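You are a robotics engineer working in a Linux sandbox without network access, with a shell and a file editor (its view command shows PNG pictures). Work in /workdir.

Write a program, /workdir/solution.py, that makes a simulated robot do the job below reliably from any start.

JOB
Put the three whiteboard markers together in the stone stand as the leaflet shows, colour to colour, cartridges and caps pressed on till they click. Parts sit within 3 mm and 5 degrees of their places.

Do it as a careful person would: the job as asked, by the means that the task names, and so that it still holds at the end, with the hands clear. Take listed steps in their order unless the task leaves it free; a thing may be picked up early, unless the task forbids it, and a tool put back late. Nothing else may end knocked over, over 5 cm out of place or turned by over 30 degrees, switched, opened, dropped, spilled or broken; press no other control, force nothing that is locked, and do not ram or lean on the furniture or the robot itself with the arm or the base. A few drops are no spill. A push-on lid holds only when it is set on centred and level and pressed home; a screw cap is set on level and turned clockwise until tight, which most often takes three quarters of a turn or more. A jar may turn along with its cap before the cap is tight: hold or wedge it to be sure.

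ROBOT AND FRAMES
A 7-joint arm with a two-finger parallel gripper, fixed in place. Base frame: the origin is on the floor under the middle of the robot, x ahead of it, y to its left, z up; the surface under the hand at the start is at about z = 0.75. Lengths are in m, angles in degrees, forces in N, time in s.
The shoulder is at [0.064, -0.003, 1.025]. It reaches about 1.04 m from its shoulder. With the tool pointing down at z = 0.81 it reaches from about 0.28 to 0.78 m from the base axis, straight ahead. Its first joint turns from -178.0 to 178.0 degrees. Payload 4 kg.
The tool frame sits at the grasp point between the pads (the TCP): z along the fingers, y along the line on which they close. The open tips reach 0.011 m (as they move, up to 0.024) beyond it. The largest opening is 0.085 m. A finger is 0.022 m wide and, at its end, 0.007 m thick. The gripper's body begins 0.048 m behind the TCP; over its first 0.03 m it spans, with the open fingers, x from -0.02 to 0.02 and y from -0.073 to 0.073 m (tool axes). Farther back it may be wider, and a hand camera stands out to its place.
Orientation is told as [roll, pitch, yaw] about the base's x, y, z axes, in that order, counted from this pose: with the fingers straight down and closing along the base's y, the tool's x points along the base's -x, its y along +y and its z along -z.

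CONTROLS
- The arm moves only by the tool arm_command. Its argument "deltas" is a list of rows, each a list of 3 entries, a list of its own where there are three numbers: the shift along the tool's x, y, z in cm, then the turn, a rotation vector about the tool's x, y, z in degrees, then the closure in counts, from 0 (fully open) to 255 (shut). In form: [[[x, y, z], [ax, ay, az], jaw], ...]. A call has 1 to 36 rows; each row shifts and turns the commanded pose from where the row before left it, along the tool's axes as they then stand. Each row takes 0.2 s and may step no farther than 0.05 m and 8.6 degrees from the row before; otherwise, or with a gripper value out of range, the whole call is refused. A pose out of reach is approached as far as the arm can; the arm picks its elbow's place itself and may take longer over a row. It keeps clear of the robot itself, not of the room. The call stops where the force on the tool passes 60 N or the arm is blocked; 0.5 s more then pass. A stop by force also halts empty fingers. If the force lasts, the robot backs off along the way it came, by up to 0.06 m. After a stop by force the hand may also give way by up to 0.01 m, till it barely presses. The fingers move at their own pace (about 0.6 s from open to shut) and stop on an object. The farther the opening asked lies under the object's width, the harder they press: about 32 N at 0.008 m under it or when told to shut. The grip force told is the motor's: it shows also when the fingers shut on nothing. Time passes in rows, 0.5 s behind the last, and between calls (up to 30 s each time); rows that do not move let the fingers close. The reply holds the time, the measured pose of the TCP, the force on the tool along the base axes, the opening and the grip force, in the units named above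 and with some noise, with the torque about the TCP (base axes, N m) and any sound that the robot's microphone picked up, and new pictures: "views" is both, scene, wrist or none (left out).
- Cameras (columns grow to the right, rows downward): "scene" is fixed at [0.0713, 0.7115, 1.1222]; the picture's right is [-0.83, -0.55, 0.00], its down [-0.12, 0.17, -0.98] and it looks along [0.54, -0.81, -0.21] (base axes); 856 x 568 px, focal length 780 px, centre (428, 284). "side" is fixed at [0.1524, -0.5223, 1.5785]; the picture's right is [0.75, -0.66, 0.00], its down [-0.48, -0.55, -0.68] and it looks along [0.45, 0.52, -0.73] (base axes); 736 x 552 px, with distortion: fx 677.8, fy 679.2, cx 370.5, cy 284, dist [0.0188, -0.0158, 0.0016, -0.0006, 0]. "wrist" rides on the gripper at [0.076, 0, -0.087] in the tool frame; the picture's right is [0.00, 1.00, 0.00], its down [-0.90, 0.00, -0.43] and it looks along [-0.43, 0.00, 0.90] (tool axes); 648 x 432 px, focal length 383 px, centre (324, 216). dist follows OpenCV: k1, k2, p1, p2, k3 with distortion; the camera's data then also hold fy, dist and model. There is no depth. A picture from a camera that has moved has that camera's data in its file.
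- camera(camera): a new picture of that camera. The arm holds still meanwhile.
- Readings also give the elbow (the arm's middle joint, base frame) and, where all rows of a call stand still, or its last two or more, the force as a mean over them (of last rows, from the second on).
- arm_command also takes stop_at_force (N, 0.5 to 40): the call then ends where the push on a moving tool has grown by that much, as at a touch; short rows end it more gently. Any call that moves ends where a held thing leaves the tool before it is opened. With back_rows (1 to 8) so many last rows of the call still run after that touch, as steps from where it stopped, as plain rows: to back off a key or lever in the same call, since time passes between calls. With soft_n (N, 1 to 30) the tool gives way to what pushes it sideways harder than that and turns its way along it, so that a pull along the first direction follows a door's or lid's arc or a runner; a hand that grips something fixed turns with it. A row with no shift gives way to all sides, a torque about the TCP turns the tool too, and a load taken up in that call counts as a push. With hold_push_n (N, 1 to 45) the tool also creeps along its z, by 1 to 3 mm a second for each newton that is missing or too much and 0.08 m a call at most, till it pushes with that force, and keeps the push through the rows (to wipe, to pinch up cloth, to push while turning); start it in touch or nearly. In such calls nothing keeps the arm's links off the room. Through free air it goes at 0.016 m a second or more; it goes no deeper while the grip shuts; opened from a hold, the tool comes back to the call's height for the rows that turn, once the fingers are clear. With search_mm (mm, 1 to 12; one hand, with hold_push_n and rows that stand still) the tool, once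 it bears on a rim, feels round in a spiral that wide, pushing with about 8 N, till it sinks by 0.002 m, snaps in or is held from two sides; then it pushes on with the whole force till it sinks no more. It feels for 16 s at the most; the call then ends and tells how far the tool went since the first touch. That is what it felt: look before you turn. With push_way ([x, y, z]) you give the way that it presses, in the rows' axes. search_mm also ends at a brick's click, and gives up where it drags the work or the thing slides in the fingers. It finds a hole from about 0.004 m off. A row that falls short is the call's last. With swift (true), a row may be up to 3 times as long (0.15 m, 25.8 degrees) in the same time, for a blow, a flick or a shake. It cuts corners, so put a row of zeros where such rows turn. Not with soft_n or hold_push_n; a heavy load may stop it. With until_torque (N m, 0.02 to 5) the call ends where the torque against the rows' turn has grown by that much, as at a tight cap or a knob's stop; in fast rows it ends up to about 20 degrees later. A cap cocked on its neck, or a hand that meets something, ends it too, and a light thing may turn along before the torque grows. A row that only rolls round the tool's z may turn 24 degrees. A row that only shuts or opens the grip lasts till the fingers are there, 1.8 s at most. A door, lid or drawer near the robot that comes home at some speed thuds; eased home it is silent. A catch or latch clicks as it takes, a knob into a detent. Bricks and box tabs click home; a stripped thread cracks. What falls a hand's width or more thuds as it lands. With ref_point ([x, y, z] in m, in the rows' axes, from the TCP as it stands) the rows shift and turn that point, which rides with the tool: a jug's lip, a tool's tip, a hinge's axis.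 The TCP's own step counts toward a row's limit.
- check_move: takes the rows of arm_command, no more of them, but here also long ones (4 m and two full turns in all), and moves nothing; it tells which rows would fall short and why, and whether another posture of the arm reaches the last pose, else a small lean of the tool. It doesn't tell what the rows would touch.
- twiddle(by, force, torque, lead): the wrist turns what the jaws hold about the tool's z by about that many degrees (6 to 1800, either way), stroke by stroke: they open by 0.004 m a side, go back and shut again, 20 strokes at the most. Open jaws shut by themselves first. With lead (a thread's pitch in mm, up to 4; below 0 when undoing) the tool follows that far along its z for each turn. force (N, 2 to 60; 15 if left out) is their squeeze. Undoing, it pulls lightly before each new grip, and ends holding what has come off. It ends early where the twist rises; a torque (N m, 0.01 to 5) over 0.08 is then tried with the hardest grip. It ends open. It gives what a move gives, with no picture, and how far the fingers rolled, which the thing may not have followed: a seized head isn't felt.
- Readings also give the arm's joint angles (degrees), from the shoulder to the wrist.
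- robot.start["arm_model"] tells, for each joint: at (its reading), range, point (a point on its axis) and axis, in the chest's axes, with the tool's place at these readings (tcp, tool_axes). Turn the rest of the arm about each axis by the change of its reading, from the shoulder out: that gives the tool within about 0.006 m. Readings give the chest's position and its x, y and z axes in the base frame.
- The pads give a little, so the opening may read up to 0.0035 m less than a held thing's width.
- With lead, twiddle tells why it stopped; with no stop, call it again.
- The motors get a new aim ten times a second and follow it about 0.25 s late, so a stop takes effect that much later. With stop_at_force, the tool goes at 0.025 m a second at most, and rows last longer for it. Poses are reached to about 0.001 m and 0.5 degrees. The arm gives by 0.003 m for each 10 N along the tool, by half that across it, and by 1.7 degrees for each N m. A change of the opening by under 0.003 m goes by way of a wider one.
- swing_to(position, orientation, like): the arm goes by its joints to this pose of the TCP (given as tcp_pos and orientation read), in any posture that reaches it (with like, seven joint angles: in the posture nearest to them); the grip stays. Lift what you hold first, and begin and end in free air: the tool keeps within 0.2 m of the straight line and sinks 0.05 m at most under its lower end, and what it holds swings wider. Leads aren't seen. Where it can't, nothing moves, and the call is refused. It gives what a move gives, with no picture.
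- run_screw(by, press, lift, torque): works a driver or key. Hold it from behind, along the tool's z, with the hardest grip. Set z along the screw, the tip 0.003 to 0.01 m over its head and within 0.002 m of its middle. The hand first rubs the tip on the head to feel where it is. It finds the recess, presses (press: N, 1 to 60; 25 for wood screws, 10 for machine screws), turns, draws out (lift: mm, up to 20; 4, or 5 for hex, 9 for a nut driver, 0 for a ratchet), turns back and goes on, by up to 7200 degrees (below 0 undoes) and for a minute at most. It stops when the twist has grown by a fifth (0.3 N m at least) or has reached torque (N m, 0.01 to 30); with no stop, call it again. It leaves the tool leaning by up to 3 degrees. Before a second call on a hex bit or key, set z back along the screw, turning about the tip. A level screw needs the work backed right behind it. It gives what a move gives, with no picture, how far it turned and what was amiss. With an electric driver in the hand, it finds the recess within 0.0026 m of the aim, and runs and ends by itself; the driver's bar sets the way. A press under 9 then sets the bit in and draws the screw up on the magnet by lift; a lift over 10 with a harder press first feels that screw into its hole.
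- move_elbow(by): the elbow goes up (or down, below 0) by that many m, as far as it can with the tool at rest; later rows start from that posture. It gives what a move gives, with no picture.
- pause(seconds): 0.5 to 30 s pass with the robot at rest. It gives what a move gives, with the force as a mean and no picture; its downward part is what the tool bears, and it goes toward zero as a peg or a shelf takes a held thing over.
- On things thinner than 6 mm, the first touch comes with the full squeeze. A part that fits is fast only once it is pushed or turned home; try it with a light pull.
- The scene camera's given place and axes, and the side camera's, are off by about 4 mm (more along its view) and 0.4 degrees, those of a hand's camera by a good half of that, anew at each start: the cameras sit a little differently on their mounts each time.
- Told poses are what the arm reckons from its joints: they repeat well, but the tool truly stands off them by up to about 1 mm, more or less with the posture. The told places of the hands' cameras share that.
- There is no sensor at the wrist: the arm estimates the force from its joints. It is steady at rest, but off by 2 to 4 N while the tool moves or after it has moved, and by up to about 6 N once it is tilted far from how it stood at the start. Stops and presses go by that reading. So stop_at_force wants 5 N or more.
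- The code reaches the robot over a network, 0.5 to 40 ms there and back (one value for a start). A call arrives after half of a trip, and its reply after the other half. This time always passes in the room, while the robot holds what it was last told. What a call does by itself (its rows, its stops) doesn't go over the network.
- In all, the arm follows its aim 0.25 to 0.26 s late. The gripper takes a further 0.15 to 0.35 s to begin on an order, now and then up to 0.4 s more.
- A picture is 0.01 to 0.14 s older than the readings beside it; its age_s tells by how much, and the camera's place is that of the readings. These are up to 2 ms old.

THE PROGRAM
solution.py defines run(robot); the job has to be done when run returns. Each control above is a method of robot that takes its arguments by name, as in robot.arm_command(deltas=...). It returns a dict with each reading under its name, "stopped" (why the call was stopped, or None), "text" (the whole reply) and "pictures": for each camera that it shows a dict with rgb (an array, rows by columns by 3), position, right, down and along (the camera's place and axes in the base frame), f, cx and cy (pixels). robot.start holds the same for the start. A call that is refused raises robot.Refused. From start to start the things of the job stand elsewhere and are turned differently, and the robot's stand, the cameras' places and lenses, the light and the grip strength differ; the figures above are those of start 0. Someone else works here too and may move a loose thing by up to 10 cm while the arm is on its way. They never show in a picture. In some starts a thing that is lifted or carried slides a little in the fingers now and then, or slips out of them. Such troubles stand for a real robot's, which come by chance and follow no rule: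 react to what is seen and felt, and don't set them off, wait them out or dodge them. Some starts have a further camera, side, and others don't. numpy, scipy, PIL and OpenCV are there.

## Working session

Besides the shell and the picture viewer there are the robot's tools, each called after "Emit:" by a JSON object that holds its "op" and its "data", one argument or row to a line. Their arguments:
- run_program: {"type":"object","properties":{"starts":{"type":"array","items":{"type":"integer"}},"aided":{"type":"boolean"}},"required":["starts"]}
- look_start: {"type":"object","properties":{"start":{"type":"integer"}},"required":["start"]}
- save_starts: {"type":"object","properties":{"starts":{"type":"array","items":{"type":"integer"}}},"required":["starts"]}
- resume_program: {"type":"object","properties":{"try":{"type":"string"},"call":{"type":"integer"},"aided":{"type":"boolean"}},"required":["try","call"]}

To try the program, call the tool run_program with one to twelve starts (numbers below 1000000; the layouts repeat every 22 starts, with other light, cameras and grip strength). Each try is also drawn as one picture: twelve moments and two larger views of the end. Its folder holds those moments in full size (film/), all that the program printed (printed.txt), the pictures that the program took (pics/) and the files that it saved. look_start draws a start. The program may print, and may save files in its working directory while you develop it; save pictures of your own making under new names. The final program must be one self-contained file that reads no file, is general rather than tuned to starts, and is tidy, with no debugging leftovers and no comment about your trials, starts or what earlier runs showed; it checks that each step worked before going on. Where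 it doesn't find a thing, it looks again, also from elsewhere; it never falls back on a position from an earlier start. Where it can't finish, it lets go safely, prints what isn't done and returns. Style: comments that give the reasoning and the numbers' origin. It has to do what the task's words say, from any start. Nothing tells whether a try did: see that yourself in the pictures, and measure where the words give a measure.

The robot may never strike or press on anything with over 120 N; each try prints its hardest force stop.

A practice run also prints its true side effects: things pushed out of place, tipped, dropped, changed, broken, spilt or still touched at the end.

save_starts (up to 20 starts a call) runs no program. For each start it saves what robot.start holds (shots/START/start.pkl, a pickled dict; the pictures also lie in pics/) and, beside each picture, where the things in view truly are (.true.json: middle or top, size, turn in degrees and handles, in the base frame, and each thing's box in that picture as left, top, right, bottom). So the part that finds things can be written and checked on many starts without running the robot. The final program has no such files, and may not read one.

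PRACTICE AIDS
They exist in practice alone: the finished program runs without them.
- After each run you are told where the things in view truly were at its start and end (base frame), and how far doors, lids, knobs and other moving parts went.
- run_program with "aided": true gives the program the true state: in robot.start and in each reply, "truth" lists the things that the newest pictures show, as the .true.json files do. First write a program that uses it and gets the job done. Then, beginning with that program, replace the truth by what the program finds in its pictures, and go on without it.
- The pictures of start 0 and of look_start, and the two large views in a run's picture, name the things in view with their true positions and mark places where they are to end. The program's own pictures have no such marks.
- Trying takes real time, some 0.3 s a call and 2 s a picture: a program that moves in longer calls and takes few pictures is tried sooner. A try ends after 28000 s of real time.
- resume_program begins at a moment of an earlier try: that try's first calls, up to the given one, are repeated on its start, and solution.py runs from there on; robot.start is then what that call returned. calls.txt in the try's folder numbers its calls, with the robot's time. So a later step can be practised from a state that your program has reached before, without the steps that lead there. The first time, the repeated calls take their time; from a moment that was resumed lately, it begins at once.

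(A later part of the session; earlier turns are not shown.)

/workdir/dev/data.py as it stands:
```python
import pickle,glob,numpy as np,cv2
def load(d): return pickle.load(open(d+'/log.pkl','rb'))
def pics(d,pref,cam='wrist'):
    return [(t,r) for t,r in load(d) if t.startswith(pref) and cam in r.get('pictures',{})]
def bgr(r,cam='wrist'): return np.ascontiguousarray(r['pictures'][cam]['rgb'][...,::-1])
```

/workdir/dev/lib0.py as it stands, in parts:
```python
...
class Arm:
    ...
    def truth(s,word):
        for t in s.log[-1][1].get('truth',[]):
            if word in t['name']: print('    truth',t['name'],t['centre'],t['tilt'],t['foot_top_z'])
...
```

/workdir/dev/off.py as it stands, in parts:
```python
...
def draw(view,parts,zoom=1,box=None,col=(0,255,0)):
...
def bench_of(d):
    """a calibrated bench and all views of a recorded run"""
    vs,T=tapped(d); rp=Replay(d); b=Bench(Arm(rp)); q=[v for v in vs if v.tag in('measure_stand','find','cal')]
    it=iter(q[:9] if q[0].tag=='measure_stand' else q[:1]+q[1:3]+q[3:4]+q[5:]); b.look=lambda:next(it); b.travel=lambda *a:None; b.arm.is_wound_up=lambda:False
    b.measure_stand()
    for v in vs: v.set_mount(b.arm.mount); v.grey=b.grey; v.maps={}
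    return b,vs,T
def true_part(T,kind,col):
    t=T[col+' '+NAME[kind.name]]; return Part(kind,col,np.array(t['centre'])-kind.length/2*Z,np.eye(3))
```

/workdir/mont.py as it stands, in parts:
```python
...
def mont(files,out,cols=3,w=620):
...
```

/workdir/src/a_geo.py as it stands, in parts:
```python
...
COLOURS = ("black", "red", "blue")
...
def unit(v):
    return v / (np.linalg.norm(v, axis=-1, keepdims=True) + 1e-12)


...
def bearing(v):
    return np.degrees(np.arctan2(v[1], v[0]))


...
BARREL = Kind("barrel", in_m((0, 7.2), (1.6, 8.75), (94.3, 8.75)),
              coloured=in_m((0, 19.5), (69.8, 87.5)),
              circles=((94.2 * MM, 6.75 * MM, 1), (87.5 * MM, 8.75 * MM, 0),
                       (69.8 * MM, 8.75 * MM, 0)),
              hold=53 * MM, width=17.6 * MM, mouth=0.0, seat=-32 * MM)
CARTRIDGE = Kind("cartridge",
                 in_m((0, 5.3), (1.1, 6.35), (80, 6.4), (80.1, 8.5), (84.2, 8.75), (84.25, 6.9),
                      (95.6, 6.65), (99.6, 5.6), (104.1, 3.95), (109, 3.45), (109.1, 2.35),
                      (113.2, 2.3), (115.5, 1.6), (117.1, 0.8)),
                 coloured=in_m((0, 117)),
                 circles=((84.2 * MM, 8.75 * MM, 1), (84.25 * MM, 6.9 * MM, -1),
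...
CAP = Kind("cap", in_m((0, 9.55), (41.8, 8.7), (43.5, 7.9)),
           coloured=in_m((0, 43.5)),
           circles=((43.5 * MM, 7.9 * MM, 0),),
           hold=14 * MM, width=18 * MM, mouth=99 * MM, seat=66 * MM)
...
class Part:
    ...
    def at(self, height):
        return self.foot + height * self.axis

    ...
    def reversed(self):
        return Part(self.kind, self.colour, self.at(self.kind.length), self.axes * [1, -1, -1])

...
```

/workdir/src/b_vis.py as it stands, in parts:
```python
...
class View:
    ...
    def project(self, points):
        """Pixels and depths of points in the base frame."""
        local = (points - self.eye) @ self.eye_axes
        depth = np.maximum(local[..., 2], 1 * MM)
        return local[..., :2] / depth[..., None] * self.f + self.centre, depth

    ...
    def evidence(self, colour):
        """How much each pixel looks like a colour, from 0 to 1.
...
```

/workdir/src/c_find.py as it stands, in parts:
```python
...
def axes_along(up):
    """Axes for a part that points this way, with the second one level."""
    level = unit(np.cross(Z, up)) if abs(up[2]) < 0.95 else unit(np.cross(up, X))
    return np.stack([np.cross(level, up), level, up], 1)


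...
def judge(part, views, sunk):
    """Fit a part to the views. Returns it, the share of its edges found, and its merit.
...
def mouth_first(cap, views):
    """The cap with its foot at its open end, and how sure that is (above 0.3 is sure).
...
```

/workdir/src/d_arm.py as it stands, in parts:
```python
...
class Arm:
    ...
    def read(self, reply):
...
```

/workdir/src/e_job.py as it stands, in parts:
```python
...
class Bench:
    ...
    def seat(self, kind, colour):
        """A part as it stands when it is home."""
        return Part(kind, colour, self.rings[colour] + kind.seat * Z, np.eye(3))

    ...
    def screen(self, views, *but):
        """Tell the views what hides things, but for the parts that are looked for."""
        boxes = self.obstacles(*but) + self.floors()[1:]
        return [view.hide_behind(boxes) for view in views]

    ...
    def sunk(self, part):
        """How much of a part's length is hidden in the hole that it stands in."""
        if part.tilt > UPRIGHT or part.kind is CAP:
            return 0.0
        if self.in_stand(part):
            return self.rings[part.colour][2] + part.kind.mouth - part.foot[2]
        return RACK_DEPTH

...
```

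```bash
cd /workdir; tail -n1 runs/015_*/out.txt; awk 'NR%6==0' /tmp/mon.txt | head -12; grep -v '^  joints' runs/015_start52/out.txt | cut -c1-170 | sed -n '28,200p'
```

```text
==> runs/015_start47/out.txt <==
real 809.3046016693115 cpu 58.63978578 calls {'arm_command': [259, 525.3], 'arm_command_pic': [103, 196.6], 'check_move': [18, 7.0]}

==> runs/015_start51/out.txt <==
real 708.3554668426514 cpu 37.493314848 calls {'arm_command': [239, 478.3], 'swing_to': [1, 4.9], 'arm_command_pic': [85, 159.2], 'check_move': [18, 6.2]}

==> runs/015_start52/out.txt <==
real 1121.6569516658783 cpu 88.290493488 calls {'arm_command': [318, 690.8], 'arm_command_pic': [166, 301.3], 'check_move': [18, 6.9], 'swing_to': [1, 8.8]}

==> runs/015_start57/out.txt <==
real 682.4500799179077 cpu 38.97362053 calls {'arm_command': [240, 454.9], 'arm_command_pic': [85, 157.1], 'check_move': [18, 5.9]}
[115] t316 confirm blue barrel share 0.61 merit 0.53 err[ 0.7 -0.1 -0.4] tilt0.6/0 False
[116]  plan lean 10 roll -0 room 25.2
[123]  gripped share 0.74 gap 17.8
[129]  held share 0.65 dfoot [-0.9  0.2 -0.8] dtilt [0.2 0.4] err[-0.6 -0.3 -1.2] tilt0.4/0
[129]  held share 0.67 dfoot [-1.   0.2 -0.7] dtilt [0.2 0.5] 
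[129]  mouth heading 0 share 0.67 [0. 0. 0.]
[136]    move True short [-0.3  0.   0.9] F [-0.1  1.8  0.3]  
[137]    move False short [-0.2  0.1  7. ] F [-0.9  1.   1.2]  
[138]    move True short [0.3 0.  3.9] F [-2.   1.1  7. ]  
[139]    move True short [ 0.2 -0.1  6.9] F [-2.6  0.9 10.7]  
[140]    move True short [-0.4 -0.5 -0.3] F [-1.   0.3  0.2]  
[141]  pressed, click False
[145] t371 confirm blue barrel share 0.68 merit 0.62 err[-0.1 -0.7 -0.2] tilt0.3/0 [-0.5 -0.4 -0.1]
[149] t377 confirm black cartridge share 0.55 merit 0.35 err[-0.3 -0.5 -0.1] tilt0.3/0 False
[150]  plan lean 10 roll -30 room 13.0
[161]  gripped share 0.78 gap 13.3
Trouble: the black cartridge slipped out of the fingers.
[191] survey False [('black', 'car', 'err[0.3 0.1 0.5] tilt0.2/0')]
[195] t463 confirm black cartridge share 0.57 merit 0.19 None None
[199] t468 confirm black cartridge share 0.47 merit 0.17 None None
[203] t475 confirm black cartridge share 0.33 merit 0.05 None None
[231] survey True [('black', 'car', 'err[ -13.  -101.8  -14.6] tilt0.5/0')]
[235] t562 confirm black cartridge share 0.05 merit 0.01 None None
Trouble: the black cartridge is nowhere to be seen.
[260] survey False [('black', 'car', 'err[0.3 0.1 0. ] tilt0.2/0')]
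[264] t613 confirm black cartridge share 0.61 merit 0.21 None None
[268] t618 confirm black cartridge share 0.65 merit 0.23 None None
[272] t624 confirm black cartridge share 0.30 merit 0.05 None None
[300] survey True [('black', 'car', 'err[ 120.9 -571.1  -65.6] tilt90.0/0')]
[304] t712 confirm black cartridge share 0.36 merit 0.12 None None
[308] t737 confirm black cartridge share 0.34 merit 0.12 None None
[312] t748 confirm black cartridge share 0.02 merit -0.00 None None
Trouble: the black cartridge is nowhere to be seen.
[317] t757 confirm red cartridge share 0.59 merit 0.49 err[ 0.4 -0.5  0.2] tilt0.3/0 False
[318]  plan lean 10 roll -30 room 11.7
[324]  gripped share 0.75 gap 13.3
[330]  held share 0.82 dfoot [-1.   0.3 -1.3] dtilt [0.2 0.4] err[ 0.2 -0.2 -1. ] tilt0.4/0
[330]  held share 0.81 dfoot [-0.8  0.5 -1.4] dtilt [0.3 0.2] 
[330]  mouth heading 0 share 0.76 [ 0.3  0.2 62.4]
[338]    move True short [-0.4  0.4 -0.1] F [ 0.  -0.3  1.6]  
[339]    move False short [-0.7  0.1  8.1] F [-0.8  1.6  0.6] snap 
[340]  pressed, click True
[344] t809 confirm red cartridge share 0.65 merit 0.59 err[ 0.  -0.  -0.6] tilt0.3/0 [-0.5 -0.6  0.1]
[348] t816 confirm blue cartridge share 0.66 merit 0.51 err[ 0.5 -0.6  0.4] tilt0.4/0 False
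[349]  plan lean 10 roll -0 room 57.8
[360]  gripped share 0.82 gap 13.3
[366]  held share 0.85 dfoot [-1.4  0.2 -1.4] dtilt [0.1 0.4] err[-0.1 -0.2 -1.7] tilt0.6/1
[366]  held share 0.84 dfoot [-1.2  0.3 -1.3] dtilt [0.2 0.3] 
[366]  mouth heading 0 share 0.80 [-0.5  0.6 62.2]
[374]    move True short [-0.5 -0.3  0.2] F [-0.2  0.6  0. ]  
[375]    move False short [0.6 0.1 6.9] F [-1.2  1.3  0.4] snap 
[376]  pressed, click True
[380] t872 confirm blue cartridge share 0.69 merit 0.63 err[-0.5 -0.3 -0.5] tilt0.2/0 [-0.1  0.3  0.2]
[384] t879 confirm red cap share 0.69 merit 0.59 err[-0.  -0.9 -0.7] tilt0.9/0 False
[385]  plan lean 11 roll 0 room 17.9
[393]  gripped share 0.69 gap 18.5
[399]  held share 0.84 dfoot [-1.1  0.  -1. ] dtilt [0.3 0.5] err[-0.5 -0.7 -1.5] tilt0.7/1
[399]  held share 0.83 dfoot [-1.1 -0.  -0.8] dtilt [0.2 0.6] 
[399]  mouth heading 0 share 0.67 [-0.2 -0.4 99.2]
[407]    move True short [-0.1 -0.1  0.5] F [-0.9 -0.5  0.1]  
[408]    move False short [ 0. -0.  7.] F [-1.   1.3  0. ] snap 
[409]  pressed, click True
[413] t931 confirm red cap share 0.68 merit 0.51 err[ 0.1  0.1 -0.1] tilt0.7/0 [0.9 0.9 0.4]
[418] t941 confirm blue cap share 0.65 merit 0.59 err[-0.6 -0.6  1.3] tilt90.3/78 False
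  mouth sure 0.19 bearing 82
[426] unwind -> [0.7, 7.0, 0.2, 94.4, 0.5, 53.5, -1.1]
  mouth sure 0.23 bearing 82
[429]  plan lean 25 roll 109 room 24.1
[435]  gripped share 0.75 gap 18.1
[438]    move False short [-1.1 -7.2 -0.6] F [ 0.4  0.7 -0.5]  stopped in row 22: the held thing left the tool; t
Trouble: the blue cap slipped out of the fingers.
[463] survey False [('blue', 'cap', 'err[-0.6 -0.6 -1.6] tilt92.9/91')]
[467] t1044 confirm blue cap share 0.76 merit 0.68 err[0.3 0.2 0.4] tilt92.1/91 False
  mouth sure 1.03 bearing 18
[468]  plan lean 25 roll 31 room 7.5
[474]  gripped share 0.60 gap 18.5
[480]  held share 0.70 dfoot [ 2.2  0.1 -2.6] dtilt [ 0.1 -5.8] err[-0.3  0.1 -1.4] tilt36.3/37
[480]  held share 0.81 dfoot [ 2.3  0.1 -2.4] dtilt [ 0.1 -5.9] 
[480]  mouth heading 0 share 0.66 [ 0.3  0.5 99.3]
[488]    move True short [0.1 0.  0.5] F [-2.1  0.3  0.7]  
[489]    move False short [ 0.5 -1.   8.7] F [-1.6  0.3  3.3]  
[490]    move True short [0.  0.7 3.9] F [-1.1  0.2  8. ]  
[491]    move True short [0.3 0.7 6.4] F [-1.3  0.2 12. ]  
[492]    move True short [0.9 0.8 8.5] F [-2.1 -0.3 14.8] snap 
[493]    move True short [-0.5  0.7 -0.3] F [ 0.  -0.2  1.7]  
[494]  pressed, click True
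[498] t1113 confirm blue cap share 0.68 merit 0.38 err[-0.1  0.5 -0.1] tilt0.5/0 [-0.5  1.2  0.4]
[502] t1119 confirm red cap share 0.73 merit 0.61 err[ 0.   0.1 -0. ] tilt0.6/0 [0.9 0.9 0.5]
[502] t1120 confirm blue cap share 0.73 merit 0.50 err[ 0.1  0.8 -1.2] tilt1.2/0 [-0.   1.7 -0.7]
Not in place: black cartridge, black cap
real 1121.6569516658783 cpu 88.290493488 calls {'arm_command': [318, 690.8], 'arm_command_pic': [166, 301.3], 'check_move': [18, 6.9], 'swing_to': [1, 8.8]}awk: fatal: cannot open file `/tmp/mon.txt' for reading: No such file or directory
```

View /workdir/runs/015_start52/film.png

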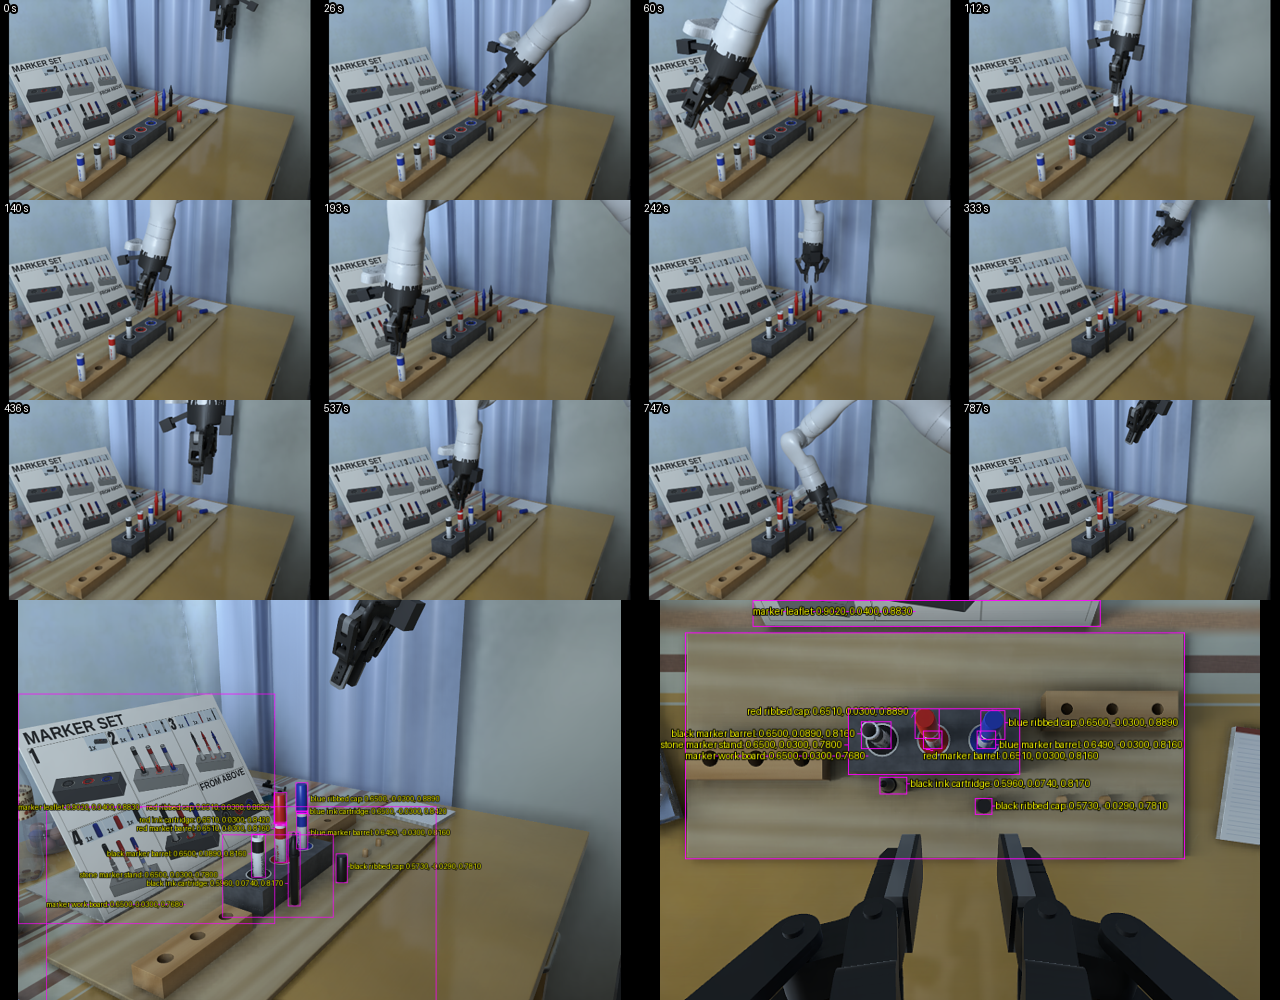

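```bash
cd /workdir; cat > dev/t9.py <<'E'
exec(open('dev/off.py').read())
d='runs/015_start52'
b,vs,T=bench_of(d)
L=pickle.load(open(d+'/log.pkl','rb'))
for i in list(range(162,167))+[436,437,438]:
    r=L[i][1]; print(i,L[i][0],r['tcp_pos'],r['finger_gap'],r['grasp_force'],r['stopped'],[l for l in r['text'].splitlines() if 'heard' in l])
ims=[]
for c in COLOURS: b.parts[BARREL,c]=b.seat(BARREL,c)
for i in (195,264,149):
    views=[v for v in vs if i-4<v.i<=i]; p=true_part(views[-1].truth,CARTRIDGE,'black'); b.screen(views)
    q,sh,m=judge(p,views,b.sunk(p)); print(sh,m)
    for v in views:
        box=(v.project(q.at(.07))[0],170,110)
        ims.append(draw(v,[],3,box)); rgb=v.rgb; v.rgb=np.dstack([v.evidence('black')*255]*3); ims.append(draw(v,[q],3,box)); v.rgb=rgb
mont(ims,'pics/t.png',4,450)
E
python3 dev/t9.py
```

```text
162  [0.69, -0.2402, 0.9099] 0.0133 32.7 None []Traceback (most recent call last):
  File "/workdir/dev/t9.py", line 6, in <module>
    r=L[i][1]; print(i,L[i][0],r['tcp_pos'],r['finger_gap'],r['grasp_force'],r['stopped'],[l for l in r['text'].splitlines() if 'heard' in l])
                               ~^^^^^^^^^^^
KeyError: 'tcp_pos'
```

View /workdir/pics/t.png

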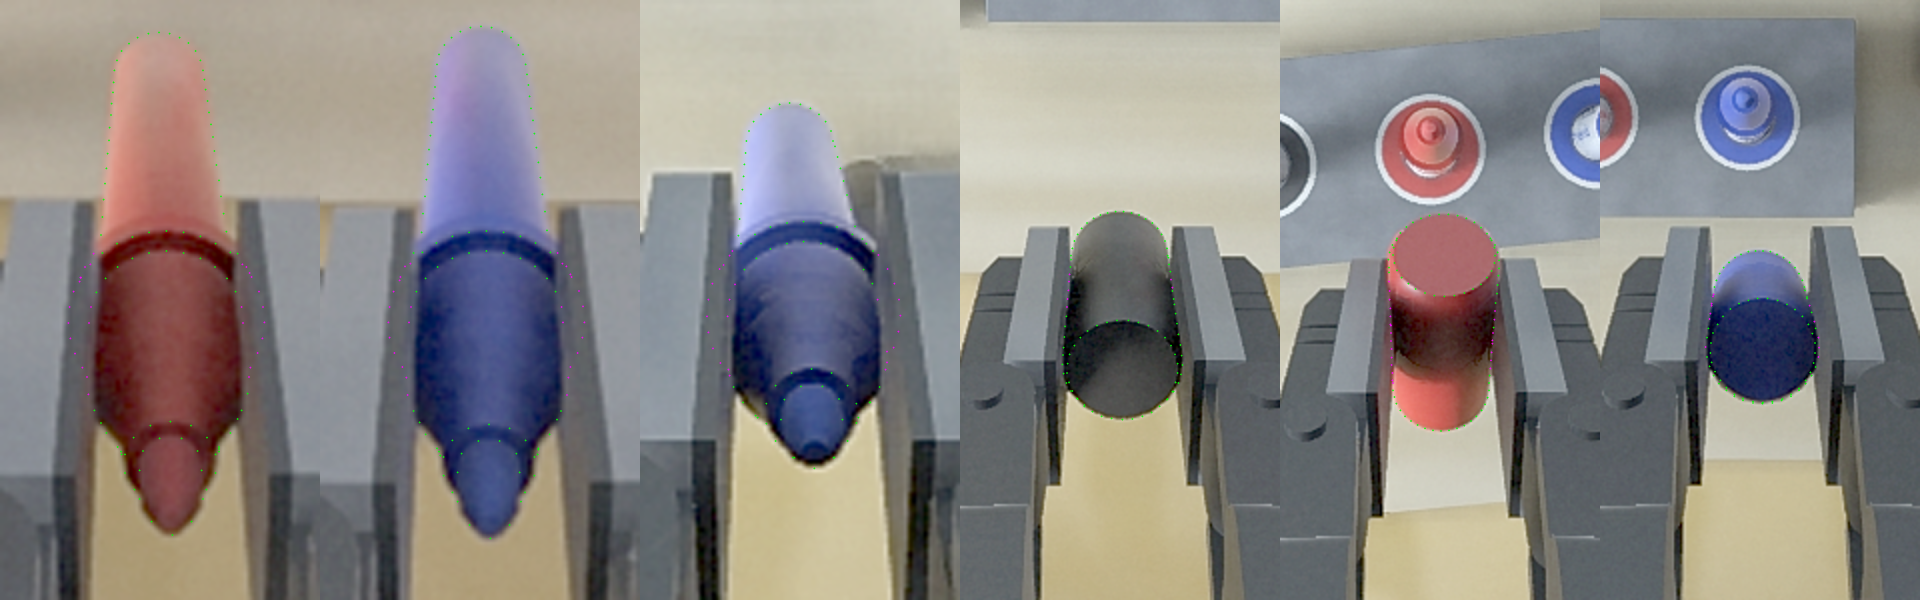

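```bash
cd /workdir; sed -i "s/r=L\[i\]\[1\]; print(i,L\[i\]\[0\],r\['tcp_pos'\],r\['finger_gap'\],r\['grasp_force'\],r\['stopped'\],/r=L[i][1]; print(i,L[i][0],r.get('tcp_pos'),r.get('finger_gap'),r.get('grasp_force'),r.get('stopped'),/" dev/t9.py; python3 dev/t9.py
```

```text
162  [0.69, -0.2402, 0.9099] 0.0133 32.7 None []
163 insert None None None None []
164 take_aim [0.5677, 0.0663, 1.0035] 0.0133 32.4 None []
165 take_aim [0.5679, 0.0661, 1.003] 0.0133 32.7 None []
166 take_aim [0.587, 0.072, 1.0006] 0.003 2.7 None ['heard: thud']
436  [0.5758, -0.2976, 0.8173] 0.0181 33.0 None []
437 insert None None None None []
438 take_aim [0.5921, -0.0354, 0.9676] 0.0 24.7 stopped in row 22: the held thing left the tool; the commanded pose is now the measured one ['heard: thud']
0.5654258222876759 0.1939508788266303
0.6041313354956157 0.2093518250574424
0.5458363037663085 0.3519449219439624
```

View /workdir/pics/t.png

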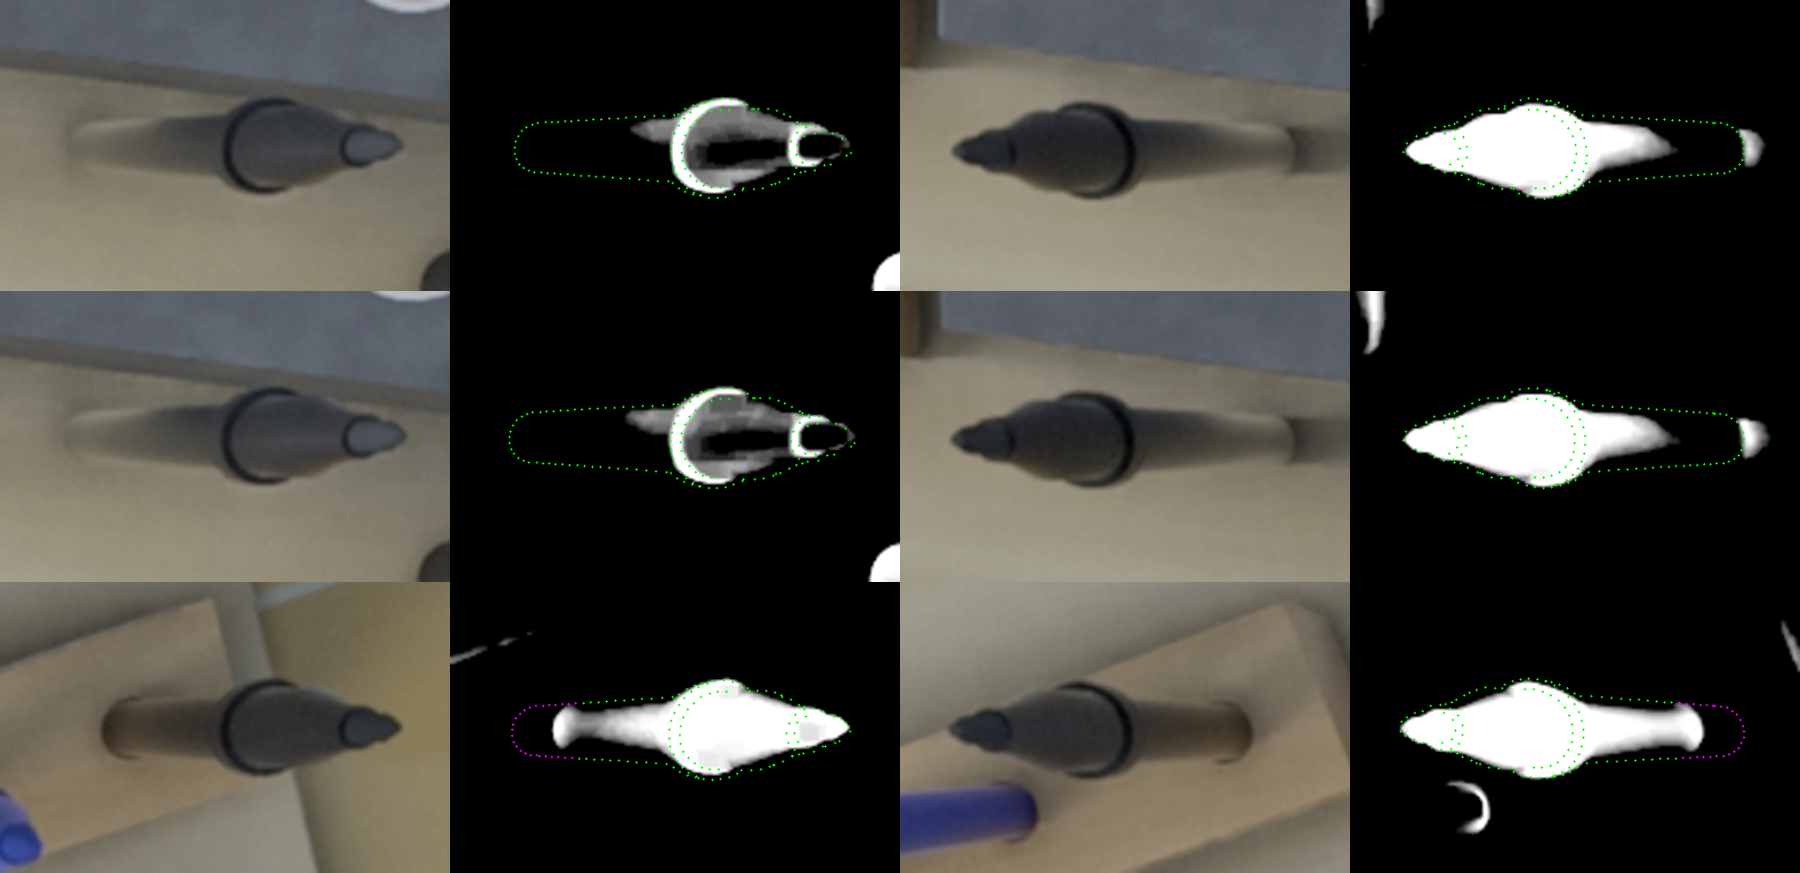

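```bash
cd /workdir; cat > dev/t10.py <<'E'
exec(open('dev/off.py').read())
d='runs/015_start52'
b,vs,T=bench_of(d)
views=[v for v in vs if 414<v.i<=428]; print([v.i for v in views]); t=views[0].truth['blue ribbed cap']; print(t)
b.screen(views)
up=np.array([np.cos(1.43),np.sin(1.43),0]); p=Part(CAP,'blue',np.array(t['centre'])-0.0218*up,axes_along(up))
for vv in (views[:2],views):
  q=p
  for k in range(3):
    q,sh,m=judge(q,vv,0); print(q.tilt,bearing(q.axis),sh,m,mouth_first(q,vv)[1],bearing(mouth_first(q,vv)[0].axis))
  q=p.reversed()
  for k in range(3):
    q,sh,m=judge(q,vv,0); print(' rev',q.tilt,bearing(q.axis),sh,m,mouth_first(q,vv)[1],bearing(mouth_first(q,vv)[0].axis))
ims=[]
for v in views:
    box=(v.project(q.middle)[0],100,80); ims.append(draw(v,[q],5,box)); print(v.i,unit(v.eye-q.middle)@q.axis,mouth_first(q,[v])[1],bearing(mouth_first(q,[v])[0].axis))
mont(ims,'pics/t.png',3,500)
E
python3 dev/t10.py
```

```text
[415, 418, 420, 422, 424, 428]
{'name': 'blue ribbed cap', 'centre': [0.575, -0.31, 0.763], 'size': [0.019, 0.019, 0.044], 'yaw': 32.0, 'tilt': 78, 'foot_top_z': [0.748, 0.779]}
103.42033146530406 81.67443959724844 0.6260039739293396 0.5575121910250468 0.3842944414860454 -98.32556040275156
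105.267006088321 81.51723619980297 0.6230894374663226 0.5430107638816322 0.4230327093812587 -98.48276380019703
105.40644007300897 81.54997583429933 0.6203474008840887 0.5405673107575417 0.425865490463228 -98.45002416570067
 rev 90.01850439063303 -96.75334027327031 0.6322416440243375 0.5727946982975631 0.5409475446334118 83.24665972672969
 rev 96.64114448561851 -96.71869841373704 0.6170781827951051 0.5564717206571694 0.7902613480081531 83.28130158626297
 rev 98.83228713675915 -96.8362037676287 0.6414403870494165 0.5805724668449151 0.6640674926066533 83.1637962323713
78.8127826871926 82.0115452419546 0.6323029024191877 0.5946943498125528 0.7656265381360731 82.0115452419546
76.85685951040318 82.08565498289146 0.6404551812534878 0.5934744056228752 0.713292035189542 82.08565498289146
76.72253162876758 82.07447260374843 0.6400201287689815 0.5927789221734566 0.7140503868912206 82.07447260374843
 rev 98.62788274813401 -98.79799730919675 0.5804069873679205 0.5573911885041136 1.0403977075593707 81.20200269080325
 rev 99.1276113926241 -98.83523309976574 0.5839404475236097 0.5603646996101527 0.993964156047827 81.16476690023427
 rev 99.21650664968163 -98.90050349455936 0.5878689377717453 0.563759032501367 0.9828129915921252 81.09949650544065
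415 -0.7123873657563594 0.5834190662090595 81.09949650544065
418 0.31521049622382485 0.03599852318200815 81.09949650544065
420 0.22645014173223393 0.0 81.09949650544065
422 0.34549787703862833 0.2598432145775565 81.09949650544065
424 -0.6014417375864686 0.5882434203074528 81.09949650544065
428 -0.6185381838689296 0.6258705946115347 81.09949650544065
```

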